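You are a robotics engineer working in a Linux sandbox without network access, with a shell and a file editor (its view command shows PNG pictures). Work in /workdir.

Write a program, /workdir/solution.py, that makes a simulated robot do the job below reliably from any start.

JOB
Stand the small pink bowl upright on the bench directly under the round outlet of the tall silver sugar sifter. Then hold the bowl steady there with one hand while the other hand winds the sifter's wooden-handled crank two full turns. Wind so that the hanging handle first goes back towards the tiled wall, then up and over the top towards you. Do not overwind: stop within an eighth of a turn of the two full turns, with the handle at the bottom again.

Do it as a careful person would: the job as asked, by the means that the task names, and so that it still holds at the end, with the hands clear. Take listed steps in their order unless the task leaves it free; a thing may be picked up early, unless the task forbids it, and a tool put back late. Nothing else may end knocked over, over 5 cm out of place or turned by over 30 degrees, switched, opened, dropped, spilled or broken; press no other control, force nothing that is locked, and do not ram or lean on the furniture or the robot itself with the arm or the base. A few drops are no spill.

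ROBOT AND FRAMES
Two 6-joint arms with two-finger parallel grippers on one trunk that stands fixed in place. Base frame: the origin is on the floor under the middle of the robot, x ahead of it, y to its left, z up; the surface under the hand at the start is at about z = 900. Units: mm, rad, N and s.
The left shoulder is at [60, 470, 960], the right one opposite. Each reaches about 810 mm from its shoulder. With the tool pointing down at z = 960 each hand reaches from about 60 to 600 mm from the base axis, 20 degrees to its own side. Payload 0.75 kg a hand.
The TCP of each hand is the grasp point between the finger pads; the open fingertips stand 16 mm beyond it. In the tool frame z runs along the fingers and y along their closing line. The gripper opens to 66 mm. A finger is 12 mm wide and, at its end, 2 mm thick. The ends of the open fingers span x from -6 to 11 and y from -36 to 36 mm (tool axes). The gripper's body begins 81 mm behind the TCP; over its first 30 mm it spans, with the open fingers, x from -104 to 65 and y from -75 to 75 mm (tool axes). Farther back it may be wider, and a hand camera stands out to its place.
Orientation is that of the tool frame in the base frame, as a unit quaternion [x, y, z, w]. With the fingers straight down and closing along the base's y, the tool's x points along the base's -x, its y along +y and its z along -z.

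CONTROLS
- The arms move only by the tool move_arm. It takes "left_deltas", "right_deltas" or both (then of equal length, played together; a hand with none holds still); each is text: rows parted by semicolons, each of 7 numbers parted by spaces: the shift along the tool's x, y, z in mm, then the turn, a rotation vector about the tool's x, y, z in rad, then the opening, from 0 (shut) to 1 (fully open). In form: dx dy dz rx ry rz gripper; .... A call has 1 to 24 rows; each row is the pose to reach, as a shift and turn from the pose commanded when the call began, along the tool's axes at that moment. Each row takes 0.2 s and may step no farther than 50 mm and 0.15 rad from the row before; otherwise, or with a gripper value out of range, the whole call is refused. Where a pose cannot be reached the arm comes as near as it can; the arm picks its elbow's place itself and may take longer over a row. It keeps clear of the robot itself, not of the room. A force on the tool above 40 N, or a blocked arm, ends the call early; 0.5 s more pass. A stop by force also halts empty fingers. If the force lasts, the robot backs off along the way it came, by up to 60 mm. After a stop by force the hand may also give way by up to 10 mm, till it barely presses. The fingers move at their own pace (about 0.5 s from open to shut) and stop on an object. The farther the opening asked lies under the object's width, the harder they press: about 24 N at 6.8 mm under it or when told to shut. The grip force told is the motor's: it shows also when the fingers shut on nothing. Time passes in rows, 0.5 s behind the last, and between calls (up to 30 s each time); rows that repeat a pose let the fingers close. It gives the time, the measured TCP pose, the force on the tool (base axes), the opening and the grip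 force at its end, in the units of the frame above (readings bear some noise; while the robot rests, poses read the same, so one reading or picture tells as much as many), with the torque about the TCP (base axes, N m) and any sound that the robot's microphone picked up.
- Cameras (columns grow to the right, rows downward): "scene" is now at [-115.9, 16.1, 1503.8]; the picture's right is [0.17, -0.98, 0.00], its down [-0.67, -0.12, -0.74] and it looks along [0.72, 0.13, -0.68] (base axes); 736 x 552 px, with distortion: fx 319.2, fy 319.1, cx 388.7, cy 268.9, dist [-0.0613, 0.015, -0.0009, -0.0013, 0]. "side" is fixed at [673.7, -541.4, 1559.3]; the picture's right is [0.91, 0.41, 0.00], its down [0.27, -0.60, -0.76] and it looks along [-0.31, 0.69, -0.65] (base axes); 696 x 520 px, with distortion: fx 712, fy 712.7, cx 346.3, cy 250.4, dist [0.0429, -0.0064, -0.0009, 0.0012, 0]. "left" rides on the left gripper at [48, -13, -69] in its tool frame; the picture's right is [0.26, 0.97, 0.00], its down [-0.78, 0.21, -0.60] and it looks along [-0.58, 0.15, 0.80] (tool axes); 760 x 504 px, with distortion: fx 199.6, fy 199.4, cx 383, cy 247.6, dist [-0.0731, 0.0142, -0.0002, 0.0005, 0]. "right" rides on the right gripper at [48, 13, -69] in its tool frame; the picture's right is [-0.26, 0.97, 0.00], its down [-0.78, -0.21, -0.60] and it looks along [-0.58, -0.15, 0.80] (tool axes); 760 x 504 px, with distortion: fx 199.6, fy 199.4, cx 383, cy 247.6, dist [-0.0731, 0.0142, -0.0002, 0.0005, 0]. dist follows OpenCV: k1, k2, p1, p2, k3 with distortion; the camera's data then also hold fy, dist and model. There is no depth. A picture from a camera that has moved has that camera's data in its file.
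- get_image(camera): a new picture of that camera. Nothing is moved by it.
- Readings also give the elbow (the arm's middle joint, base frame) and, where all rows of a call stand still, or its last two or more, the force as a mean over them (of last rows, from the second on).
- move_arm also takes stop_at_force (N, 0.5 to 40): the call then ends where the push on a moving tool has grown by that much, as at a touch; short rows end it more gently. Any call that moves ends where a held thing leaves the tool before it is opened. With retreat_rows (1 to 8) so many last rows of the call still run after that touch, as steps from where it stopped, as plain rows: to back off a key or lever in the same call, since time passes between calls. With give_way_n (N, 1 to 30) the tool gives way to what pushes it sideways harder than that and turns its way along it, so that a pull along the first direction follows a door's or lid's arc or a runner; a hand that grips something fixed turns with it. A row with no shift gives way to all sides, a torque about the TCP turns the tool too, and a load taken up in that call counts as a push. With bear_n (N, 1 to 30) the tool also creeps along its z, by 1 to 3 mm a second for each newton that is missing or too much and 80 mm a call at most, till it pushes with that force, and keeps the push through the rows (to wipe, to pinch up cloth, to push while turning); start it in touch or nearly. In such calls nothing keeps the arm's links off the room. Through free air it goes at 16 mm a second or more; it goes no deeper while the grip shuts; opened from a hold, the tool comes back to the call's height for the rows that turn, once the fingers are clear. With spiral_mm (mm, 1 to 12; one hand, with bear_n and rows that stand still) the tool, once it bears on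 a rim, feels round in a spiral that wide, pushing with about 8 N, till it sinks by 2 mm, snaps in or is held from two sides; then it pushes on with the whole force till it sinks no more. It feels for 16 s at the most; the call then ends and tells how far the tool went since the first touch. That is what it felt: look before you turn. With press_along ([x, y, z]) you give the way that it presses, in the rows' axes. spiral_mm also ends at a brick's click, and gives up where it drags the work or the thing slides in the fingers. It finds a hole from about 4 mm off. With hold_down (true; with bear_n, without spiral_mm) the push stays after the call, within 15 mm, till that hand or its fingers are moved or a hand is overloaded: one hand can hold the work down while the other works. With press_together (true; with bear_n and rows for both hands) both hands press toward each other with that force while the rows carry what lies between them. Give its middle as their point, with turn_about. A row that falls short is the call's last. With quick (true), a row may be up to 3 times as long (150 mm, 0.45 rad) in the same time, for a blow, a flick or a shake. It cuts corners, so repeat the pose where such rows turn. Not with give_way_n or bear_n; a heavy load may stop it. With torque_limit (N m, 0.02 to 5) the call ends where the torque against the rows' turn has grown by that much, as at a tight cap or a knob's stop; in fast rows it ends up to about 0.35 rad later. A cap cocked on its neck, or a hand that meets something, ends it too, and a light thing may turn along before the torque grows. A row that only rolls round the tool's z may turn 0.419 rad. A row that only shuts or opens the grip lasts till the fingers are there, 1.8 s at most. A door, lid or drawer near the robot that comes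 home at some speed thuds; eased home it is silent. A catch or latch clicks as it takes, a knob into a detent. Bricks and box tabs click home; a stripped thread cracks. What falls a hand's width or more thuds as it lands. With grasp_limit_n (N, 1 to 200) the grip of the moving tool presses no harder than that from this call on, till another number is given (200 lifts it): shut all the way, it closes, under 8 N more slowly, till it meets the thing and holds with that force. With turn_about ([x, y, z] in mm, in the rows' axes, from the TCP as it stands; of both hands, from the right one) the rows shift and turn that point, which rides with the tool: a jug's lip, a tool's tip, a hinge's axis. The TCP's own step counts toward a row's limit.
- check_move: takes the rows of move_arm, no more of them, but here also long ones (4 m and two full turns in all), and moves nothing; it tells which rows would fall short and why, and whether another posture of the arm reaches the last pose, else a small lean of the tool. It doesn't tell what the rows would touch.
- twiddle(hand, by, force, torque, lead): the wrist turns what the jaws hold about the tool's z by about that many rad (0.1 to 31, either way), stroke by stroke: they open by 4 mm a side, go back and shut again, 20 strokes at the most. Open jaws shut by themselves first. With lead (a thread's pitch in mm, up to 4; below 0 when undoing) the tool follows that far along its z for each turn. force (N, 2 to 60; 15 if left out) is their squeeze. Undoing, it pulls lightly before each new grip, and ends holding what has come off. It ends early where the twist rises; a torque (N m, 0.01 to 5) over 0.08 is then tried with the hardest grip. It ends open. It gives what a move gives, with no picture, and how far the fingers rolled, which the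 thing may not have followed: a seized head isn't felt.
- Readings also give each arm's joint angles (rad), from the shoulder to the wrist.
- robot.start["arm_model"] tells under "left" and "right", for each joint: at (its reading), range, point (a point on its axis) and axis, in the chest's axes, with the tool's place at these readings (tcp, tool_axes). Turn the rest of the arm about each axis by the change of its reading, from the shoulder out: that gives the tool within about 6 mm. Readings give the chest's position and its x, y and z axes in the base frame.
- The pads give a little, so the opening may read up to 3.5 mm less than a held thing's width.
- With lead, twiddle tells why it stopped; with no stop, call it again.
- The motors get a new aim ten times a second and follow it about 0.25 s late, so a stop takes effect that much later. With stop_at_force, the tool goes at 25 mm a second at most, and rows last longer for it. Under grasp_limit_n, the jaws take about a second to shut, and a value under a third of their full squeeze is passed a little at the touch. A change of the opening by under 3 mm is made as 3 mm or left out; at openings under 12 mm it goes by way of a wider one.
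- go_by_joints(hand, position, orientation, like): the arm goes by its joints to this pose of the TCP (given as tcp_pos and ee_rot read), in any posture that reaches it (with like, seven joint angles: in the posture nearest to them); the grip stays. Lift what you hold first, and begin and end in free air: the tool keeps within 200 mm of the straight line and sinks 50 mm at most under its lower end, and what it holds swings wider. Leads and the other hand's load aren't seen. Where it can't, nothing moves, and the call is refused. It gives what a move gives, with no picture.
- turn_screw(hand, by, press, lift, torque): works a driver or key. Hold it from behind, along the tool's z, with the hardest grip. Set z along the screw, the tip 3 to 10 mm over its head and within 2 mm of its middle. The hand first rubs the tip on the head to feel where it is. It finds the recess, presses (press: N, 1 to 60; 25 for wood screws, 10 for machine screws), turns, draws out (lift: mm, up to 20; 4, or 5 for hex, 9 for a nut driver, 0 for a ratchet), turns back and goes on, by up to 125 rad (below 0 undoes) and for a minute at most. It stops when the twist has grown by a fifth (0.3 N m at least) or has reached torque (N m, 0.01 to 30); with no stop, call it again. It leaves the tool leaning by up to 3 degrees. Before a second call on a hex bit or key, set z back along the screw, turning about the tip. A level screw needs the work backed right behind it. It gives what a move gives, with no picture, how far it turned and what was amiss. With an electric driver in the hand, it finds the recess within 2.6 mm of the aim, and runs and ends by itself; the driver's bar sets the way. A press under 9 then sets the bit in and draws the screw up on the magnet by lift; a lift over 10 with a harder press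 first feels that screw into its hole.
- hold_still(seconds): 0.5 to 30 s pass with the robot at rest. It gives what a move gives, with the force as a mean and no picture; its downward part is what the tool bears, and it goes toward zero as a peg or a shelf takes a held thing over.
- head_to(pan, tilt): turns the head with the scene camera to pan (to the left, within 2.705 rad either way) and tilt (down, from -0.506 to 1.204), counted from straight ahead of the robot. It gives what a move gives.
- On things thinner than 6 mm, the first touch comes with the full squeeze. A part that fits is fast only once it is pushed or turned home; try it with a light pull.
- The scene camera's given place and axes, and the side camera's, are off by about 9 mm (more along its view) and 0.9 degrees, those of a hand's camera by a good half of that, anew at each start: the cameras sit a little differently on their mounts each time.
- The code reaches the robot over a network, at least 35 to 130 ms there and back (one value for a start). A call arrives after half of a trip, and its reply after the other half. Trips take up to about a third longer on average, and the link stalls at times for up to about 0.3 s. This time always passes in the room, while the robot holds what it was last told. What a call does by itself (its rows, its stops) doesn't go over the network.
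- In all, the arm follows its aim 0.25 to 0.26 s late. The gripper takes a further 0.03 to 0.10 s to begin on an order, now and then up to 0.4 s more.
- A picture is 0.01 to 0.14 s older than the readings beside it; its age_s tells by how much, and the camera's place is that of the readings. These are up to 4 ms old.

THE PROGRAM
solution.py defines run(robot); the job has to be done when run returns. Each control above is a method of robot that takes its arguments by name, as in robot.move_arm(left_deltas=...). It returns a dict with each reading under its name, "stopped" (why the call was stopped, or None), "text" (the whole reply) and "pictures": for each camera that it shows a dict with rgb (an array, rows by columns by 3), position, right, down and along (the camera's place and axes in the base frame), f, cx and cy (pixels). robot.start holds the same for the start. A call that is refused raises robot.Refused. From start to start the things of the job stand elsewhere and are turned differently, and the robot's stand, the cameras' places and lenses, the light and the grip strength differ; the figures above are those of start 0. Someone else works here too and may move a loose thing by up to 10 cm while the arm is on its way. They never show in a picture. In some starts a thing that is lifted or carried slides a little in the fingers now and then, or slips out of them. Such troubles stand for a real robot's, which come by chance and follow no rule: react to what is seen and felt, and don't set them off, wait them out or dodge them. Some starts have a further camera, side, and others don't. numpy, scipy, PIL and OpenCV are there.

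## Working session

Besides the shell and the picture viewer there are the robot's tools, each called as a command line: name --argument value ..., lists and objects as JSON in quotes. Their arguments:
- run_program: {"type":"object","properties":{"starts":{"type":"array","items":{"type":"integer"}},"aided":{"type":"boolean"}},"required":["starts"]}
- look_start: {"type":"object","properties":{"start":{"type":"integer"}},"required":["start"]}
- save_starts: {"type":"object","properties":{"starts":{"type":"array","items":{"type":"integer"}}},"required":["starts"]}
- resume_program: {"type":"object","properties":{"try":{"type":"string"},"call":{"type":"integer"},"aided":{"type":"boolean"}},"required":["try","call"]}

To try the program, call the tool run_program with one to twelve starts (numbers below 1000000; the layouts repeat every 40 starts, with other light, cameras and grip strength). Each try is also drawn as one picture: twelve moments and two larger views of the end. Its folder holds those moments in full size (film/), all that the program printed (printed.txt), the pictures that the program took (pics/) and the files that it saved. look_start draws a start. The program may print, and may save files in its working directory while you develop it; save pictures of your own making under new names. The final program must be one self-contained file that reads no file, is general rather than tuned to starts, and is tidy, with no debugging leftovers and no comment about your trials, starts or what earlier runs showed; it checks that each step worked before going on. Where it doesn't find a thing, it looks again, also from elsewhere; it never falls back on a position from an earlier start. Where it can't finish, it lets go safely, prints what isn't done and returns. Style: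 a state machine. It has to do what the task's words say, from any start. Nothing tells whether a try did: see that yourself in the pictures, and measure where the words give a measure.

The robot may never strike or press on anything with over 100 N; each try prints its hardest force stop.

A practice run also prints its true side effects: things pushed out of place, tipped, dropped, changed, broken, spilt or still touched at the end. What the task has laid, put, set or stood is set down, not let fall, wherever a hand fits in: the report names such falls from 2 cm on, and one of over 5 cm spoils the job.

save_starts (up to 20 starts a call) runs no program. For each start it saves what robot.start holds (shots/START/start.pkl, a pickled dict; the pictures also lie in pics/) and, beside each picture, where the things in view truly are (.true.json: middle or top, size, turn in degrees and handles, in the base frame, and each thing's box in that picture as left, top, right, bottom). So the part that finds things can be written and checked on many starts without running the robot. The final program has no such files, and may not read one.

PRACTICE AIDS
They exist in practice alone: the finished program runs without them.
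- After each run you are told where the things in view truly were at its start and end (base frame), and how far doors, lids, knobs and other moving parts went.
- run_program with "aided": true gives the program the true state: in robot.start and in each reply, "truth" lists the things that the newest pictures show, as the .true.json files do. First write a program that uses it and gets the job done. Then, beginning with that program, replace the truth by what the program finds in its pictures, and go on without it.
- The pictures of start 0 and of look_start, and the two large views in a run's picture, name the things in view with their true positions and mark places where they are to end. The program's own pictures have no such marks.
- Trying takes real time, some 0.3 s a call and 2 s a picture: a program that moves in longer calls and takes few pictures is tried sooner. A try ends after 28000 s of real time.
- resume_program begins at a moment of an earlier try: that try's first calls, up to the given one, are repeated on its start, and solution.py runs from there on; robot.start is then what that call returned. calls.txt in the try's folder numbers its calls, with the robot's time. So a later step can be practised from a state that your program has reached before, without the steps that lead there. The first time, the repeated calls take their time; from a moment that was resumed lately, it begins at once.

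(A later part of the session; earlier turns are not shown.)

```bash
cd /workdir/dev && cat see.py
```

```text
class View:
    """A picture, freed of its distortion, with maps of its edges by direction."""

    WAYS = 12

    def __init__(self, picture):
        rgb, self.focal = picture["rgb"], picture["f"]
        self.position = np.array(picture["position"], float)
        self.axes = Rotation.from_matrix(
            np.array([picture[k] for k in ("right", "down", "along")]).T).as_matrix()
        lens = np.array([[self.focal, 0, picture["cx"]],
                         [0, picture.get("fy", self.focal), picture["cy"]], [0, 0, 1]])
        self.size = np.array(rgb.shape[1::-1]) + 60
        ideal = np.array([[self.focal, 0, self.size[0] / 2], [0, self.focal, self.size[1] / 2], [0, 0, 1]])
        maps = cv2.initUndistortRectifyMap(lens, np.array(picture.get("dist", [0.0] * 5)), None, ideal,
                                           tuple(int(n) for n in self.size), cv2.CV_32FC1)
        self.rgb = cv2.remap(rgb.astype(np.float32), *maps, cv2.INTER_LINEAR, borderMode=cv2.BORDER_REPLICATE)
        self.seen = cv2.remap(np.ones(rgb.shape[:2], np.uint8), *maps, cv2.INTER_NEAREST) > 0
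        self.seen[[0, -1]] = self.seen[:, [0, -1]] = False
        self.white = np.percentile(self.rgb[self.seen].mean(1), 85)
        self.log = cv2.GaussianBlur(np.log(self.rgb + 0.12 * self.white), (0, 0), 0.9)
        black = cv2.GaussianBlur(self.rgb.max(2), (0, 0), 1.5) < 0.22 * self.white
        self.dark = cv2.dilate(black.astype(np.uint8), np.ones((5, 5))) > 0

    def project(self, points):
        local = (points - self.position) @ self.axes
        return local[..., :2] / np.maximum(local[..., 2:], 5) * self.focal + self.size / 2

    def lookup(self, image, pixels, layer=None):
        u, v = np.moveaxis(np.clip(np.rint(pixels), 0, self.size - 1).astype(int), -1, 0)
        return image[v, u] if layer is None else image[layer, v, u]

    def directions(self, ends):
        """Which map of edges goes with each piece of a line, given by the pixels of its ends."""
        way = ends[..., 1, :] - ends[..., 0, :]
        return np.rint(np.arctan2(way[..., 0], -way[..., 1]) / np.pi * self.WAYS).astype(int) % self.WAYS

    def edges(self, image, hidden=None):
        """For each direction of a normal, how clearly an edge lies at each pixel (0 to 1)."""
        gx, gy = (cv2.Sobel(image, -1, *order, scale=0.125) for order in ((1, 0), (0, 1)))
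        xx, xy, yy = (gx * gx).sum(2), (gx * gy).sum(2), (gy * gy).sum(2)
        floor = 0.02 ** 2 + 0.8 * cv2.GaussianBlur(xx + yy, (0, 0), 2.5)
        unknown = ~self.seen if hidden is None else ~self.seen | hidden
        layers = []
        for a in np.arange(self.WAYS) * np.pi / self.WAYS:
            c, s = np.float32([np.cos(a), np.sin(a)])
            across = c * c * xx + 2 * c * s * xy + s * s * yy
            layer = np.maximum(across - 5 * (xx + yy - across), 0) / (0.5 * (xx + yy) + floor)
            layers.append(np.where(unknown, np.float32(0.15), np.minimum(layer, 1)))
        return layers


def fit(view, layers, outline, place, count, blurs=(4, 3, 2, 1.5, 1, 0.7, 0.5, 0.5), tries=6000):
    """Fit a model's edges to a picture by drawing its parameters ever more narrowly.

    The `count` parameters are in units of their expected spread. outline(x) gives the edges in
    sight, as short pieces, and place(pieces, x) puts these where the parameters x say.
    Returns the best parameters, the mean clearness of the edges there and the covariance that is left.
    """
    random = np.random.default_rng(0)
    best, spread, kept = np.zeros(count), 1.3 * np.eye(count), np.zeros((1, count))
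    for blur in blurs:
        pieces = outline(best)
        ends = view.project(place(pieces, best))
        if len(ends) < 20:
            return best, 0.0, np.eye(count)
        pixels, layer = ends.mean(1), view.directions(ends)
        slopes = np.stack([view.project(place(pieces, best + 0.1 * step)).mean(1) - pixels
                           for step in np.eye(count)]).astype(np.float32) * 10
        maps = np.stack([cv2.GaussianBlur(m, (0, 0), blur) for m in layers])
        drawn = kept[random.integers(len(kept), size=tries)] + random.normal(size=(tries, count)) @ spread
        drawn[:len(kept)] = kept
        shift = (drawn - best).astype(np.float32)
        u, v = (np.clip(shift @ slopes[..., k] + np.float32(pixels[:, k] + 0.5), 0, view.size[k] - 1)
                .astype(np.int32) for k in (0, 1))
        clearness = maps[layer, v, u].mean(1)
        order = np.argsort(0.004 / (1 + 0.4 * blur) * (drawn ** 2).sum(1) - clearness)
        kept, best = drawn[order[:40]], drawn[order[0]]
        spread = 0.55 * np.linalg.cholesky(np.cov(kept.T) + 1e-6 * np.eye(count)).T
    normals = (ends[:, 1] - ends[:, 0]) @ [[0, 1], [-1, 0]]
    effects = (slopes * normals).sum(2) / (np.linalg.norm(normals, axis=1) + 1e-6)
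    knowledge = (effects * maps[layer, v[order[0]], u[order[0]]]) @ effects.T / 30
    return kept[:10].mean(0), float(clearness[order[0]]), np.linalg.inv(np.eye(count) + knowledge)


def chain(corners, step):
    """A line through corners, cut into short pieces."""
    points = [p for a, b in zip(corners[:-1], corners[1:])
              for p in np.linspace(a, b, int(np.linalg.norm(np.subtract(b, a)) / step) + 2)[:-1]]
    points = np.array(points + [corners[-1]], float)
    return np.stack([points[:-1], points[1:]], 1)


FINGER_EDGE = [[16.9, 11.8, -16.0], [10.7, -0.4, 14.0], [0.0, 0.0, 14.0], [-8.0, 0.0, -26.0]]


def camera_offset(view, position, frame, gap):
    """How far (tool axes) a hand's camera sits from its stated place, by where it sees the fingers."""
    edge = chain(FINGER_EDGE, 1.5) + [0, gap / 2, 0]
    pieces = np.vstack([edge, edge * [1, -1, 1]])
    shade = np.minimum(view.rgb.max(2, keepdims=True) / view.white, 0.5).repeat(3, 2)
    layers = view.edges(cv2.GaussianBlur(0.5 * shade, (0, 0), 0.9))
    x, clearness, _ = fit(view, layers, lambda x: pieces, lambda p, x: position + (p - 4.5 * x) @ frame.T, 3,
                          blurs=(6, 4, 3, 2, 1.5, 1, 0.7, 0.5), tries=3000)
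    return 4.5 * x if clearness > 0.5 else np.zeros(3)


class Solid:
    """A convex body: the edges that it shows to an eye, and the points that it hides."""

    def __init__(self, points, step=4.0):
        hull = ConvexHull(points)
        self.normals, self.offsets = hull.equations[:, :3], hull.equations[:, 3]
        pieces, faces = [], []
        for face, (corners, beside) in enumerate(zip(hull.simplices, hull.neighbors)):
            for k, other in enumerate(beside):
                if other > face and self.normals[face] @ self.normals[other] < 0.9999:
                    pieces.append(chain(points[np.delete(corners, k)], step))
                    faces += [(face, other)] * len(pieces[-1])
        self.pieces, self.faces = np.vstack(pieces), np.array(faces)
        self.sharp = (self.normals[self.faces[:, 0]] * self.normals[self.faces[:, 1]]).sum(1) < 0.5

    def edges(self, eye):
        facing = (self.normals @ eye + self.offsets > 0)[self.faces].sum(1)
        return self.pieces[(facing == 1) | (self.sharp & (facing == 2))]

    def hides(self, eye, points):
        start, rate = self.normals @ eye + self.offsets + 0.3, (points - eye) @ self.normals.T + 1e-9
        enter = np.where(rate < 0, -start / rate, 0).max(1)
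        leave = np.where(rate > 0, -start / rate, 1).min(1)
        return enter < np.minimum(leave, 1)


RING = np.array([[np.cos(a), np.sin(a)] for a in np.arange(48) * np.pi / 24])


def turned(*profile, step=4.0):
    """An upright round body from (radius, height) pairs."""
    return Solid(np.array([[*(r * p), z] for r, z in profile for p in RING]), step)


def peg(radius, y0, y1, z, step):
    return Solid(np.array([[radius * c, y, z + radius * s] for y in (y0, y1) for c, s in RING[::2]]), step)


def block(xs, ys, zs):
    return Solid(np.array([[x, y, z] for x in xs for y in ys for z in zs], float))


# The sifter about the spot on the bench under its outlet, the crank about its axle, the bowl about its foot.
AXLE = np.array([0.0, 0.0, 200.0])
CRANK_RADIUS, HANDLE_END = 85.0, -127.0
SIFTER = [turned((49.4, 225), (62, 330)), turned((51.7, 166), (51.7, 225)),
          block((50, 144), (-16, 16), (187, 212)), block((112, 144), (-16, 16), (11, 187)),
          block((93.5, 198.6), (-78, 78), (0, 11))]
CRANK = [peg(11.8, HANDLE_END, -64, -CRANK_RADIUS, 1.5), peg(10, -67.4, -52, 0, 3.0),
         block((-7, 7), (-63, -57), (-CRANK_RADIUS, 0))]
BOWL_RADIUS, BOWL_HEIGHT = 41.1, 56.0
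BOWL = [turned((24.6, 0), (33.0, 9), (37.7, 21.4), (BOWL_RADIUS, BOWL_HEIGHT - 1), step=2.0)]


def outline(view, bodies, poses, first=0):
    """The edges in sight of each body (a list of solids) from the first on, in that body's own frame."""
    found = []
    for body, (axes, origin) in zip(bodies[first:], poses[first:]):
        pieces = np.vstack([solid.edges((view.position - origin) @ axes) for solid in body])
        points = pieces.mean(1) @ axes.T + origin
        shown = view.lookup(view.seen, view.project(points))
        for other, (other_axes, other_origin) in zip(bodies, poses):
            for solid in other:
                shown &= ~solid.hides((view.position - other_origin) @ other_axes,
                                      (points - other_origin) @ other_axes)
        found.append(pieces[shown])
    return found


def placed(pieces, poses):
    return np.vstack([part @ axes.T + origin for part, (axes, origin) in zip(pieces, poses)])


def match(view, layers, bodies, poses, count, **options):
    """Fit bodies whose poses are poses(x) to a picture."""
    return fit(view, layers, lambda x: outline(view, bodies, poses(x)),
               lambda pieces, x: placed(pieces, poses(x)), count, **options)


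def sifter_poses(spot, angle, tilt=np.eye(3)):
    """Poses of the sifter and its crank."""
    return [(tilt, spot), (tilt @ turn(-LEFT * np.radians(angle)), spot + tilt @ AXLE)]


def bench_grid(xs, ys, step):
    return np.array([[x, y, BENCH] for x in np.arange(*xs, step) for y in np.arange(*ys, step)])


def search_sifter(view):
    """The spot under the outlet from a picture of the whole bench, and how clear the match is."""
    layers = view.edges(view.log, view.dark)
    maps = np.stack([cv2.GaussianBlur(m, (0, 0), 1.5) for m in layers])
    shifts = np.vstack([bench_grid((-60, 60), (-60, 60), 5.0) + (z - BENCH) * UP for z in (-16, 0, 16)])
    found = []
    for middle in bench_grid((520, 800), (-300, 350), 120.0):
        poses = sifter_poses(middle, 0)
        pieces = placed(outline(view, [SIFTER, CRANK], poses), poses)[::2]
        scores = view.lookup(maps, view.project(pieces.mean(1) + shifts[:, None]),
                             view.directions(view.project(pieces))).mean(1)
        found.append((scores.max(), middle + shifts[scores.argmax()]))
    fits = []
    for _, spot in sorted(found, key=lambda f: -f[0])[:3]:
        def poses(x):
            return sifter_poses(spot + x[:3] * [12, 6, 10], 0, turn(x[3:] * 0.012))
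        x, clearness, _ = match(view, layers, [SIFTER, CRANK], poses, 6, blurs=(2, 1.5, 1, 0.7, 0.5), tries=2500)
        fits.append((clearness, poses(x)[0][1]))
    clearness, spot = max(fits, key=lambda f: f[0])
    return spot, clearness


def bowl_layers(view):
    """Edge maps that favour the bowl's outline, and how pink each pixel is beside the bench's wood."""
    log = np.log(cv2.GaussianBlur(view.rgb, (0, 0), 1.0) + 2)
    pixels = view.project(bench_grid((330, 760), (-300, 400), 6.0))
    samples = view.lookup(log, pixels)[view.lookup(view.seen & ~view.dark, pixels)]
    low, high = np.percentile(samples[:, 1], [45, 85])
    wood = np.median(samples[(samples[:, 1] >= low) & (samples[:, 1] <= high)], 0)
    red, green, blue = np.moveaxis(log - wood, 2, 0)
    tint = red - green - 0.25 * (red - blue)
    pink = np.interp(tint, [0.02, 0.08, 0.22, 0.34], [0, 1, 1, -0.5]).astype(np.float32)
    pink[view.dark | ~view.seen] = np.nan
    return view.edges(np.dstack([view.log, 2 * np.clip(tint, -0.02, 0.14)]), view.dark), pink


def pinkness(view, pink, rims):
    """By how much the picture is pinker just inside these rims than outside them, where they show."""
    ring = np.c_[RING, np.zeros(len(RING))]
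    rings = [view.lookup(pink, view.project(rims[:, None] + ring * r)) for r in (36, 22, 56)]
    inner, middle, outer = (np.nansum(r, 1) / (np.isfinite(r).sum(1) + 6) for r in rings)
    return 0.7 * inner + 0.3 * middle - np.maximum(outer, 0)


def search_bowl(view, spots):
    """The foot of the bowl, standing at or near one of the spots; its axes; how clear and how pink it is."""
    layers, pink = bowl_layers(view)
    rims = spots + BOWL_HEIGHT * UP
    scores = pinkness(view, pink, rims)
    order = np.argsort(-scores)[:400]
    ring = np.c_[RING, np.zeros(len(RING))] * BOWL_RADIUS
    ends = view.project(rims[order, None, None] + np.stack([ring, np.roll(ring, 1, 0)], 1))
    maps = np.stack([cv2.GaussianBlur(m, (0, 0), 2.0) for m in layers])
    scores = scores[order] + 2 * view.lookup(maps, ends.mean(2), view.directions(ends)).mean(1)
    return fit_bowl(view, spots[order[scores.argmax()]], np.eye(3), 5, 3, (layers, pink))


def fit_bowl(view, foot, axes, shift, tilt, prepared=None):
    """Fit the bowl near a pose that is known to `shift` mm and `tilt` degrees."""
    layers, pink = prepared or bowl_layers(view)

    def poses(x):
        leaning = turn(np.radians(tilt) * np.r_[x[3:], 0]) @ axes
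        return [(leaning, foot + (axes - leaning)[:, 2] * BOWL_HEIGHT + shift * x[:3])]

    x, clearness, _ = match(view, layers, [BOWL], poses, 5, tries=3000)
    axes, foot = poses(x)[0]
    return foot, axes, clearness, pinkness(view, pink, (foot + axes[:, 2] * BOWL_HEIGHT)[None])[0]


class Eye:
    """A hand's camera.

    From its pictures of the sifter it learns, as a Kalman filter, where the spot under the outlet
    is and by how much the arm's joints are off their readings.
    """

    JOINT_DOUBT = np.radians([1.2, 1.2, 1.5, 4.0, 2.0, 3.0])
    DRIFT = np.diag(np.r_[np.radians([0.1, 0.1, 0.1, 0.3, 0.2, 0.3]), 0.3, 0.3, 0.3] ** 2)
    PLAY = np.diag(np.r_[2.5, 2.5, 2.5, np.radians([0.9, 0.9, 0.9])] ** 2)

    def __init__(self, arm):
        self.arm = arm
        self.offset = camera_offset(View(arm.rig.robot.start["pictures"][arm.side]), *arm.reading, arm.gap)
        self.spot = self.seen = self.doubt = self.view = self.layers = None
        self.lean = np.eye(3)

    def expect(self, spot, doubt):
        self.spot = self.seen = spot
        self.doubt = np.diag(np.r_[self.JOINT_DOUBT, doubt, doubt, doubt] ** 2)

    def look(self):
        arm = self.arm
        view = View(arm.rig.call("get_image", camera=arm.side)["pictures"][arm.side])
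        view.position, view.axes = arm.truly(view.position + arm.reading[1] @ self.offset, view.axes)
        self.view, self.layers = view, view.edges(view.log, view.dark)
        return view

    def sight(self, angle, slack):
        """Fit the sifter in the newest picture, its crank near this angle. The angle found, or None."""
        arm, view, pivot = self.arm, self.view, self.arm.position
        effect = np.c_[-arm.forward(arm.angles)[2], np.eye(6, 3)]
        doubt = self.doubt + self.DRIFT
        expected = effect @ doubt @ effect.T + self.PLAY
        spread = np.linalg.cholesky(expected)

        def poses(x):
            shift, lean = spread[:3] @ x[:6], turn(spread[3:] @ x[:6])
            return sifter_poses(pivot + lean @ (self.spot + shift - pivot), angle + slack * x[6], lean)

        x, clearness, left = match(view, self.layers, [SIFTER, CRANK], poses, 7,
                                   blurs=(5, 4, 3, 2.5, 2, 1.5, 1, 0.7, 0.5, 0.5), tries=8000)
        lean, seen = poses(x)[0]
        note_sifter(self, seen, lean, angle + slack * x[6], clearness, spread @ x[:6])  #dbg
        if clearness < 0.33:
            return None
        gain = doubt @ effect.T @ np.linalg.inv(expected)
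        change, frame = gain @ spread @ x[:6], arm.frame
        self.doubt = doubt - gain @ (expected - spread @ left[:6, :6] @ spread.T) @ gain.T
        arm.offsets, self.spot = arm.offsets + change[:6], self.spot + change[6:]
        swing = arm.frame @ frame.T
        view.position, self.seen = (arm.position + swing @ (p - pivot) for p in (view.position, seen))
        view.axes, self.lean = swing @ view.axes, swing @ lean
        return angle + slack * x[6]

    def crank_scores(self, angles):
        """How well the crank's edges show in the newest picture at each of these angles."""
        view, scores = self.view, []
        maps = np.stack([cv2.GaussianBlur(m, (0, 0), 1.5) for m in self.layers])
        for angle in angles:
            poses = sifter_poses(self.seen, angle, self.lean)
            ends = view.project(placed(outline(view, [SIFTER, CRANK], poses, 1), poses[1:]))
            ends = ends[~view.lookup(view.dark, ends.mean(1))]
            scores.append((view.lookup(maps, ends.mean(1), view.directions(ends)).sum() + 2) / (len(ends) + 20))
        return np.array(scores)
```

```bash
cd /workdir/dev && cat bowl.py stroke.py
```

```text
FLARE = np.radians(7.0)
RIM_POSTURE = [0.6, 0.3, 1.5, -0.4, 0.8, -2.6]
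HAND = np.array([[x, y, z] for xs, ys, zs in (((40, 60), (-22, -4), (-62, -82)),
                                              ((0, 22), (-75, -40, 0, 40, 75), (-81,)),
                                              ((30,), (-30, 0, 30), (-130, -190)))
                 for x in xs for y in ys for z in zs], float)


def rim_pose(arm, foot, dip):
    """TCP and tool axes for a pinch on the left side of the rim, with the hand's camera on top."""
    out = foot - arm.shoulder
    azimuth = np.degrees(np.arctan2(out[1], out[0])) + 16 * np.sign(arm.shoulder[1])
    side, along = heading(azimuth + 90), heading(azimuth, dip)
    closing = UP * np.sin(FLARE) - side * np.cos(FLARE)
    return (foot + side * 38.5 - heading(azimuth) * 2 + UP * (BOWL_HEIGHT - 3),
            tool_frame(along - closing * (along @ closing), closing))


def clearance(position, frame, spot):
    """The least distance of the hand from the sifter's drum and hanging crank."""
    x, y, z = (HAND @ frame.T + position - spot).T
    beside, below = np.hypot(x, y) - np.interp(z, [225, 330], [52, 62]), 166 - z
    drum = np.where((beside > 0) & (below > 0), np.hypot(beside, below), np.maximum(beside, below))
    handle = np.linalg.norm([x, y - np.clip(y, -127, -64), z - 115], axis=0) - 12
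    bar = np.linalg.norm([x, y + 60, z - np.clip(z, 115, 200)], axis=0) - 7
    return min(drum.min(), handle.min(), bar.min())


def choose_dip(arm, feet, spot, dips, margin):
    """The steepest dip at which the hand reaches a bowl at all these feet, clear of the sifter."""
    choices = []
    for dip in dips:
        poses = [rim_pose(arm, foot, dip) for foot in feet]
        solved = [arm.solve(*pose, RIM_POSTURE) for pose in poses]
        if all(miss < 1 for _, miss in solved):
            room = min(clearance(position + 10 * UP, frame, spot) for position, frame in poses)
            bend = min(q[2] for q, _ in solved)
            choices.append((min(room - margin, 0) + 20 * min(bend - 0.95, 0), dip))
    return max(choices)[1] if choices else None


class Stroke:
    """Postures that carry the handle round with the elbow parked, so that only the wrist lifts.

    The hand hangs down over the near half of the circle, straightens towards the far point and
    bends up behind the handle to the top. There it has to let go and bend down again.
    Angles of the crank are in degrees from the bottom, from TOP - 360 to TOP.
    """

    TOP = 192.0
    CLEAR = -180.0

    def __init__(self, arm, spot, elbow=None):
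        self.arm, self.spot, self.elbow = arm, spot, elbow
        out = spot + AXLE - arm.shoulder
        self.far = 90 + np.degrees(np.arctan2(out[2], out[0]))
        self.overlap = arm.reach + FINGERTIP - np.linalg.norm(self.circle(self.far, HANDLE_END) - arm.shoulder)
        self.wrists = np.arange(-1.75, 1.75, 0.02)
        low, high = arm.straight + 0.1, 1.7
        for _ in range(12 if elbow is None else 0):
            self.elbow = (low + high) / 2
            if max(self.span(w) for w in self.wrists[50:95:2]) > self.distance(self.far):
                low = self.elbow
            else:
                high = self.elbow
        self.spans = np.array([self.span(w) for w in self.wrists])

    def circle(self, angle, y):
        a = np.radians(angle)
        return self.spot + AXLE + [CRANK_RADIUS * np.sin(a), y, -CRANK_RADIUS * np.cos(a)]

    def point(self, angle, aside=0.0):
        """Where the TCP aims: on the handle, nearer its end where reach is short, or (aside 1) clear of it."""
        y = HANDLE_END + np.interp(angle, [-20, 70], [28, np.clip(0.5 * self.overlap + 3, 1, 22)])
        return self.circle(angle, y + aside * (self.CLEAR - y))

    def distance(self, angle, aside=0.0):
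        return np.linalg.norm(self.point(angle, aside) - self.arm.shoulder)

    def bent(self, wrist):
        roll, offsets = 0.4 * np.tanh((wrist / 0.6) ** 3), self.arm.offsets
        return np.array([0.6, 0.6, self.elbow, roll - offsets[3], wrist - offsets[4], 1.57])

    def span(self, wrist):
        return np.linalg.norm(self.arm.forward(self.bent(wrist))[0] - self.arm.shoulder)

    def wrist(self, angle, aside):
        top, distance = self.spans.argmax(), self.distance(angle, aside)
        shortest, longest = self.distance(self.far - 180), self.distance(self.far)
        distance -= (longest - self.spans[top]) * (max(0.0, distance - shortest) / (longest - shortest)) ** 4
        part = slice(top + 1) if angle > self.far else slice(None, top - 1, -1)
        return np.interp(distance, self.spans[part], self.wrists[part])

    def posture(self, angle, aside=0.0):
        return self.pointed(self.wrist(angle, aside), self.point(angle, aside))

    def pointed(self, wrist, target):
        """With this wrist bend, the TCP on the line from the shoulder to the target."""
        arm, q, free = self.arm, self.bent(wrist), [0, 1]
        target = arm.shoulder + unit(target - arm.shoulder) * self.span(wrist)
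        lowest = arm.limits[1, 1] - 0.04
        for step in range(14):
            if step == 6 and q[1] > lowest:
                q[1], free = lowest, [0, 2, 4]
            tcp, axes, jacobian, _ = arm.forward(q)
            q[free] += np.linalg.lstsq(jacobian[:3, free], target - tcp, rcond=None)[0]
            q[5] += np.arctan(axes[1, 1] / axes[1, 0])
        return q

    def flip(self, angle, aside):
        """Postures from wrist up to wrist down, in a plane beside the handle's end."""
        target, path = self.point(angle, aside) - self.arm.shoulder, []
        for wrist in np.linspace(self.wrist(angle, aside), self.wrist(angle - 360, aside), 22)[1:]:
            stretch = np.sqrt((self.span(wrist) ** 2 - target[1] ** 2) / (target[0] ** 2 + target[2] ** 2))
            path.append(self.pointed(wrist, self.arm.shoulder + target * [stretch, 1, stretch]))
        return path

    def share(self, q, angle):
        """How squarely a pad faces the way that the handle goes, from -1 to 1."""
        return heading(0, -angle) @ self.arm.forward(q)[1][:, 1]

    def push(self, q, angle):
        """The force, mostly across the pads, that drives the crank with one newton."""
        share = self.share(q, angle)
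        return (self.arm.forward(q)[1][:, 1] * share + 0.25 * heading(0, -angle)) / (share * share + 0.25)

    def angle_of(self, position, near):
        """The crank angle, close to `near`, that goes with a place of the TCP."""
        x, _, z = position - self.spot - AXLE
        return near + (np.degrees(np.arctan2(x, -z)) - near + 180) % 360 - 180
```

```bash
cd /workdir/dev && cat job.py; cat spy.py; cat build.py
```

```text
class Job:
    """The job as a state machine: each state is a method that returns the next one."""

    REST = {"left": np.array([0.64, -0.49, 1.96, -0.1, 1.06, -2.8]),
            "right": np.array([0.37, -0.3, 2.43, -0.28, -0.6, 1.79])}
    GAZES = [(0.08, 0.65), (-0.15, 0.75), (0.3, 0.75)]
    GATE = np.array([-125.0, -20.0, 0.0])
    LIFT = 12.0
    TURNS = 720.0
    DRIVE = 4.5
    CAGE = 31.0
    CLEAR = 75.0

    def __init__(self, robot):
        self.rig = Rig(robot)
        self.left, self.right = self.rig.left, self.rig.right
        self.left_eye, self.right_eye = Eye(self.left), Eye(self.right)
        self.bowl = self.hold = self.stroke = self.problem = None
        self.dip, self.homing, self.on_handle = 60, False, False
        self.angle, self.laps, self.phase = 0.0, 0.0, 0.0

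    def run(self):
        state, visits = self.survey, {}
        while state:
            stage = (state, self.angle // 90)
            visits[stage] = visits.get(stage, 0) + 1
            if visits[stage] > 9:
                state = self.give_up("no success in the step " + state.__name__)
            note_state(self, state)  #dbg
            try:
                state = state()
            except self.rig.robot.Refused as refusal:
                state = None if state == self.let_go else self.give_up("a move was refused: %s" % refusal)
        if self.problem:
            print("Not done: %s. The crank has gone %.0f of %.0f degrees." % (self.problem, self.angle, self.TURNS))

    def give_up(self, problem):
        self.problem = problem
        return self.let_go

    def overviews(self):
        for pan, tilt in self.GAZES:
            self.rig.call("head_to", pan=pan, tilt=tilt)
            yield View(self.rig.call("get_image", camera="scene")["pictures"]["scene"])

    def see_bowl(self, view, spots):
        """Look for the bowl at these spots and note where it is."""
        foot, axes, clearness, pink = search_bowl(view, spots)
        note_bowl(self, view, foot, axes, clearness, pink)  #dbg
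        if clearness < 0.25 or pink < 0.35:
            return False
        self.bowl = foot + (axes[:, 2] - UP) * BOWL_HEIGHT
        return True

    def watch(self, reach):
        """Take a picture with the left hand. Returns how far the bowl is from where it was thought, or None."""
        view, before = self.left_eye.look(), self.bowl
        self.left_eye.sight(self.angle, 1)
        spots = bench_grid((-reach, reach), (-reach, reach), reach / 30) + before - BENCH * UP
        return np.linalg.norm(self.bowl - before) if self.see_bowl(view, spots) else None

    def survey(self):
        """Take the hands out of the head's view and find the sifter."""
        for arm in (self.left, self.right):
            arm.anchor()
            arm.swing(self.REST[arm.side])
        for view in self.overviews():
            spot, clearness = search_sifter(view)
            print("scene sifter", spot, clearness)  #dbg
            if clearness > 0.3:
                self.left_eye.expect(spot, 11)
                return self.find_bowl
        return self.give_up("the sifter was not found")

    def find_bowl(self):
        """Look for the bowl with the head, then at it and the sifter with the left hand."""
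        self.left.swing(self.REST["left"])
        spot = self.left_eye.spot
        spots = bench_grid((spot[0] - 420, spot[0] + 60), (spot[1] - 280, spot[1] + 320), 5.0)
        found = any(self.see_bowl(view, spots) for view in self.overviews())
        self.left.settle(*rim_pose(self.left, spot + [-240, 90, 140], 25), 10, 30)
        view = self.left_eye.look()
        self.left_eye.sight(self.angle, 1)
        if self.see_bowl(view, spots) or found:
            return self.take_bowl
        return self.find_bowl

    def take_bowl(self):
        """Come down on the rim in stages, looking again at each, and pinch it."""
        arm, spot = self.left, self.left_eye.spot
        offset = (self.bowl - spot)[:2]
        along = np.clip(offset @ self.GATE[:2] / (self.GATE @ self.GATE), 0, 1)
        self.homing = np.linalg.norm(offset - along * self.GATE[:2]) < 25
        if self.homing:
            self.dip = choose_dip(arm, np.linspace(self.bowl, spot, 4), spot, (36, 39, 42, 45), 8)
        else:
            self.dip = choose_dip(arm, np.linspace(self.bowl, spot + self.GATE, 4), spot, range(35, 61, 5), 20)
        print("dip", self.dip, "homing", self.homing)  #dbg
        if self.dip is None:
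            return self.give_up("the bowl or its place is out of reach")
        arm.opening = 30
        for back, reach in ((100, 150), (42, 120), (0, 60)):
            position, frame = rim_pose(arm, self.bowl, self.dip)
            if not arm.settle(position - back * frame[:, 2], frame, 2 + back / 20, 10 + back / 5):
                return self.back_off
            moved = self.watch(reach)
            if moved is None:
                return self.back_off
            if moved > 12 + 0.2 * back:
                self.withdraw()
                return self.take_bowl
        position, frame = rim_pose(arm, self.bowl, self.dip)
        if np.linalg.norm(position - arm.position) > 2.5:
            arm.settle(position, frame, 1.5)
        arm.grip(0, 20)
        return self.carry_bowl if arm.gap < 12 else self.back_off

    def withdraw(self):
        """Open the left hand and draw it out of the bowl."""
        arm = self.left
        if arm.opening == 0:
            arm.grip(30)
        position, frame = arm.position, arm.frame
        if position[2] < BENCH + BOWL_HEIGHT + 45:
            arm.line(position - 60 * frame[:, 2], frame, 12)
            arm.anchor()

    def back_off(self):
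        """After a mishap: get clear of the bowl and look for it anew."""
        self.withdraw()
        if self.watch(150) is not None:
            return self.take_bowl
        self.left.line(self.left.position + [-60, 20, 60], self.left.frame)
        return self.find_bowl

    def carry_bowl(self):
        """Carry the bowl just above the bench, to the gate before the sifter or from there under the outlet."""
        arm, eye = self.left, self.left_eye
        shift = self.LIFT * UP
        for _ in range(10):
            place = arm.position + shift
            if not arm.settle(place, rim_pose(arm, self.bowl + shift, self.dip)[1], 3, 12):
                return self.back_off
            self.bowl = self.bowl + shift
            moved = self.watch(30)
            if moved is None or moved > 15:
                break
            rest = (eye.seen + (0 if self.homing else self.GATE) - self.bowl) * [1, 1, 0]
            if np.linalg.norm(rest) < (3 if self.homing else 10):
                break
            shift = rest * min(1, 80 / np.linalg.norm(rest)) + (place - arm.position) * UP
        drop = self.LIFT
        if self.homing:
            drop = np.clip(self.bowl[2] - eye.seen[2], drop - 8, drop + 6)
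        if not arm.settle(arm.position - (drop - 1) * UP, arm.forward(arm.goal)[1], 2, 4):
            return self.back_off
        self.bowl = self.bowl - drop * UP
        return self.check_bowl

    def check_bowl(self):
        """Let the bowl stand by itself and see where it is; under the outlet, take hold of it again."""
        arm = self.left
        arm.grip(30)
        if self.watch(40) is None:
            return self.back_off
        miss = np.linalg.norm((self.bowl - self.left_eye.seen)[:2])
        print("miss", miss)  #dbg
        if miss > 10:
            self.withdraw()
            return self.take_bowl
        arm.grip(0, 10)
        moved, self.hold = self.watch(30), arm.gap
        if moved is None or moved > 8 or not 1 < self.hold < 14:
            return self.back_off
        return self.face_crank

    def face_crank(self):
        """Bring the open right hand to the plane beside the handle's end."""
        if self.stroke is None:
            self.right_eye.expect(self.left_eye.spot, 7)
            self.stroke = Stroke(self.right, self.right_eye.spot)
            self.right.opening = 50
            self.right.swing(self.stroke.posture(self.phase, 90))
        return self.find_crank

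    def see_crank(self, guess, slack):
        """Take a picture with the right hand and note the crank's angle, if it shows near the guess."""
        eye = self.right_eye
        eye.look()
        angle = eye.sight(guess, min(slack, 8))
        if angle is not None and (slack > 8 or eye.crank_scores([angle])[0] < 0.27):
            angles = guess + np.arange(-3 * slack, 3 * slack)
            angle = eye.sight(angles[eye.crank_scores(angles).argmax()], 2)
        self.stroke = Stroke(self.right, eye.spot, self.stroke.elbow)
        note_crank(self, angle)  #dbg
        if angle is None or eye.crank_scores([angle])[0] < 0.27:
            return False
        self.angle = angle
        return True

    def circle_to(self, phase):
        """Move the right hand round beside the handle's end."""
        phases = np.linspace(self.phase, phase, int(abs(phase - self.phase) / 12) + 2)[1:]
        self.phase = phase
        self.right.follow([self.stroke.posture(a, self.CLEAR) for a in phases])

    def find_crank(self):
        """From beside the handle's end: see how far the crank has gone, from other places if need be."""
        for phase in (None, self.angle - self.laps, 30, -60):
            if phase is not None:
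                self.circle_to(phase)
            if self.see_crank(self.angle, 8 if phase is None else 50):
                break
        else:
            return self.give_up("the crank was not found")
        if self.angle > self.TURNS - 15:
            return self.let_go
        if self.angle - self.laps > self.stroke.TOP - 20:
            self.right.follow(self.stroke.flip(self.phase, self.CLEAR))
            self.laps, self.phase = self.laps + 360, self.phase - 360
        return self.take_handle if self.holding() else self.check_bowl

    def holding(self):
        return abs(self.left.gap - self.hold) < 3

    def take_handle(self):
        """Slide the open right hand on to the handle from its end."""
        arm = self.right
        if abs(self.angle - self.laps - self.phase) > 15:
            self.circle_to(self.angle - self.laps)
        self.stroke, self.phase = Stroke(arm, self.right_eye.spot), self.angle - self.laps
        arm.swing(self.stroke.posture(self.phase, 60))
        if not self.see_crank(self.angle, 6):
            return self.find_crank
        self.phase, self.on_handle = self.angle - self.laps, True
        if not arm.follow([self.stroke.posture(self.phase, aside) for aside in (45, 30, 15, 0)]):
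            return self.leave_handle
        return self.wind

    def pinch_handle(self):
        self.right.grip(0, 10)
        return 14 < self.right.gap < 28

    def wind(self):
        """One step round. The handle rides loosely between the fingers where a pad can push it, else pinched."""
        arm, stroke = self.right, self.stroke
        end = min(stroke.TOP, self.TURNS + 6 - self.laps)
        if self.phase > end - 3 or not self.holding():
            return self.leave_handle
        phases = np.linspace(self.phase, end, 4 * int((end - self.phase) / 33) + 5)[1:5]
        path = [stroke.posture(a) for a in phases]
        if min(abs(stroke.share(q, a)) for q, a in zip(path, phases)) > 0.62:
            if arm.opening != self.CAGE:
                arm.grip(self.CAGE)
        else:
            seat = stroke.posture(self.angle - self.laps)
            if arm.opening or np.linalg.norm(np.cross(LEFT, arm.forward(seat)[0] - arm.position)) > 8:
                arm.opening = 36
                arm.follow([arm.goal, seat, seat])
                if not self.pinch_handle():
                    return self.leave_handle
        went = arm.follow(path, [self.DRIVE * stroke.push(q, a) for q, a in zip(path, phases)])
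        self.phase = phases[-1] if went else stroke.angle_of(arm.position, self.phase)
        if not self.see_crank(self.phase + self.laps, 8):
            if not self.pinch_handle():
                return self.leave_handle
            self.angle = stroke.angle_of(arm.position, self.phase) + self.laps
        note_wind(self)  #dbg
        return self.wind if went and abs(self.phase + self.laps - self.angle) < 20 else self.leave_handle

    def slide_off(self):
        arm = self.right
        self.phase = self.stroke.angle_of(arm.position, self.phase)
        arm.opening = 50
        arm.follow([arm.goal] * 2 + [self.stroke.posture(self.phase, aside) for aside in (0, 20, 45, self.CLEAR)])
        arm.anchor()
        self.on_handle = False

    def leave_handle(self):
        """Open the right hand and slide it off the handle's end."""
        self.slide_off()
        return self.find_crank

    def let_go(self):
        """Take both hands clear, and see that the bowl stands where it should."""
        if self.on_handle:
            self.slide_off()
        if self.stroke:
            self.right.swing(self.REST["right"])
        self.withdraw()
        if not self.problem and (self.watch(40) is None or np.linalg.norm((self.bowl - self.left_eye.seen)[:2]) > 20):
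            self.problem = "the bowl has not stayed under the outlet"
        self.left.line(self.left.position + [-80, 40, 50], self.left.frame)


def run(robot):
    robot = spy = Spy(robot)  #dbg
    Job(robot).run()
    spy.save()  #dbg


import pickle as _pk, os as _os, time as _time
np.set_printoptions(precision=1, suppress=True, linewidth=220)
TRUE={}; SPY=[None]
class Spy:
    """development only: records every reply"""
    def __init__(s, robot):
        s.r=robot; s.start=robot.start; s.Refused=robot.Refused; s.log=[('start',{}, {k:v for k,v in robot.start.items() if k!='pictures'})]
        SPY[0]=s; TRUE.update(things(robot.start)); s.states={}
    def __getattr__(s, name):
        def f(**k):
            r=getattr(s.r,name)(**k); d={a:b for a,b in r.items() if a!='pictures'}
            d['cams']={c:{a:b for a,b in p.items() if a!='rgb'} for c,p in r.get('pictures',{}).items()}
            s.log.append((name,k,d)); TRUE.update(things(r))
            if r.get('stopped'): print('   STOP call',len(s.log)-1,r['stopped'][:150])
            return r
        return f
    def save(s): _pk.dump(s.log,open('log.pkl','wb')); _pk.dump(s.states,open('states.pkl','wb'))
def things(r):
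    return {a['name']:a for a in r.get('truth',[]) or []}
def _n(): return len(SPY[0].log)-1
def _true(name,key): return TRUE.get(name,{}).get(key)
def _paint(view,sets,tag):
    im=np.clip(view.rgb[:,:,::-1]*(200/view.white),0,255).astype(np.uint8)
    f='ov_%03d.jpg'%_n()
    if _os.path.exists(f): im=cv2.imread(f)
    for pts,c in sets:
        for u,v in view.project(pts.mean(1)): cv2.circle(im,(int(round(u)),int(round(v))),1,c,-1)
    cv2.imwrite(f,im)
def _plain(o): return {k:v for k,v in o.__dict__.items() if k not in ('rig','arm','left','right','left_eye','right_eye','stroke','hand','eye','eyes','view','layers') and not callable(v)}
def note_state(job,state):
    if state.__name__!='wind': print('== %s  call %d t=%.0f'%(state.__name__,_n(),job.rig.now['time_s']))
    import copy
    SPY[0].states[(_n(),state.__name__)]=copy.deepcopy({k:(None if o is None else _plain(o)) for k,o in (('job',job),('left',job.left),('right',job.right),('left_eye',job.left_eye),('right_eye',job.right_eye),('stroke',job.stroke))})
    SPY[0].save()
def note_sifter(eye,seen,lean,angle,clearness,z):
    if clearness==0: return
    S=_true('sugar sifter stand','top'); view=eye.view
    poses=sifter_poses(seen,angle,lean); pts=placed(outline(view,[SIFTER,CRANK],poses),poses); _paint(view,[(pts,(0,255,0))],'s')
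    SPY[0].states[(_n(),'sifterview')]=dict(position=view.position,axes=view.axes,prior=eye.spot,found=seen,lean=lean,angle=angle,true=_true('sugar sifter crank','now'))
    eye.note='%s z %s %s clear %.2f n %d spot %s'%(eye.arm.side[0],np.round(z[:3]),np.degrees(z[3:]),clearness,len(pts),np.round(eye.spot if S is None else eye.spot-np.array(S)))
    if eye.arm.side=='left': print('  %d'%_n(),eye.note)
def note_crank(job,angle):
    eye=job.right_eye
    print('  %d'%_n(),getattr(eye,'note',''),'angle',None if angle is None else '%.0f score %.2f'%(angle,eye.crank_scores([angle])[0]),'(true %s)'%_true('sugar sifter crank','now'))
def note_bowl(job,view,foot,axes,clearness,pink):
    B=_true('small bowl','centre'); poses=[(axes,foot)]; _paint(view,[(placed(outline(view,[BOWL],poses),poses),(255,255,0))],'b')
    c=foot+axes[:,2]*56-28*UP; SPY[0].states[(_n(),'bowlview')]=dict(position=view.position,axes=view.axes,prior=job.bowl,found=c,true=B,tilt=_true('small bowl','tilt'))
    print('  %d bowl %s tilt %.0f clear %.2f pink %.2f | tilt %s err %s | gap %.1f'%(_n(),np.round(c),np.degrees(np.arccos(axes[2,2])),clearness,pink,_true('small bowl','tilt'),None if B is None else np.round(c-np.array(B)),job.left.gap))
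def note_wind(job):
    arm=job.right; p=job.stroke.point(job.angle); R=arm.frame; loc=R.T@(p-arm.position); ax=R.T@LEFT; k=-loc[0]/ax[0]
    print('       phase %.0f lag %.0f open %.0f gap %.1f | handle y %.0f side %.1f depth %.1f | f %s q %s'%(job.phase,job.phase+job.laps-job.angle,arm.opening,arm.gap,job.stroke.GRIP+k,loc[1],-(loc[2]+k*ax[2]),np.round(job.rig.now['right_force']),np.round(arm.angles*100)))
def resume(robot, run, call, name):
    """development only: the Job at a moment of an earlier try"""
    log=_pk.load(open('/workdir/runs/%s/log.pkl'%run,'rb'))[:call+1]; now={}
    for n,k,d in log: now.update(d); TRUE.update(things(d))
    now.update({k:v for k,v in robot.start.items() if v is not None and k!='pictures'})
    now['pictures']=_pk.load(open('/workdir/shots/0/start.pkl','rb'))['pictures']; now['arm_model']=log[0][2]['arm_model']
    spy=Spy(robot); spy.start=now; spy.log=list(log); job=Job(spy)
    st=_pk.load(open('/workdir/runs/%s/states.pkl'%run,'rb'))[(call,name)]
    for k,o in (('job',job),('left',job.left),('right',job.right),('left_eye',job.left_eye),('right_eye',job.right_eye)): o.__dict__.update(st[k])
    if st['stroke'] is not None: job.stroke=Stroke(job.right,st['stroke']['spot']); job.stroke.__dict__.update(st['stroke'])
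    return spy,job
import sys,re
mode=sys.argv[1]
s=''.join(open('/workdir/dev/%s.py'%f).read() for f in ('core','see','bowl','stroke','job'))
if mode=='final':
    s=''.join(l for l in s.splitlines(True) if not l.rstrip().endswith('#dbg'))
else:
    s+=open('/workdir/dev/spy.py').read()
    if mode=='resume':
        run,call,name=sys.argv[2:5]
        s+='''
def run(robot):
    spy,job=resume(robot,%r,%s,%r)
    job.survey=getattr(job,%r)
    job.run(); spy.save()
'''%(run,call,name,sys.argv[5] if len(sys.argv)>5 and not sys.argv[5].endswith('.py') else name)
    for f in sys.argv[2:]:
        if f.endswith('.py'): s+=open(f).read()
compile(s,'solution.py','exec')
open('/workdir/solution.py','w').write(s)
```

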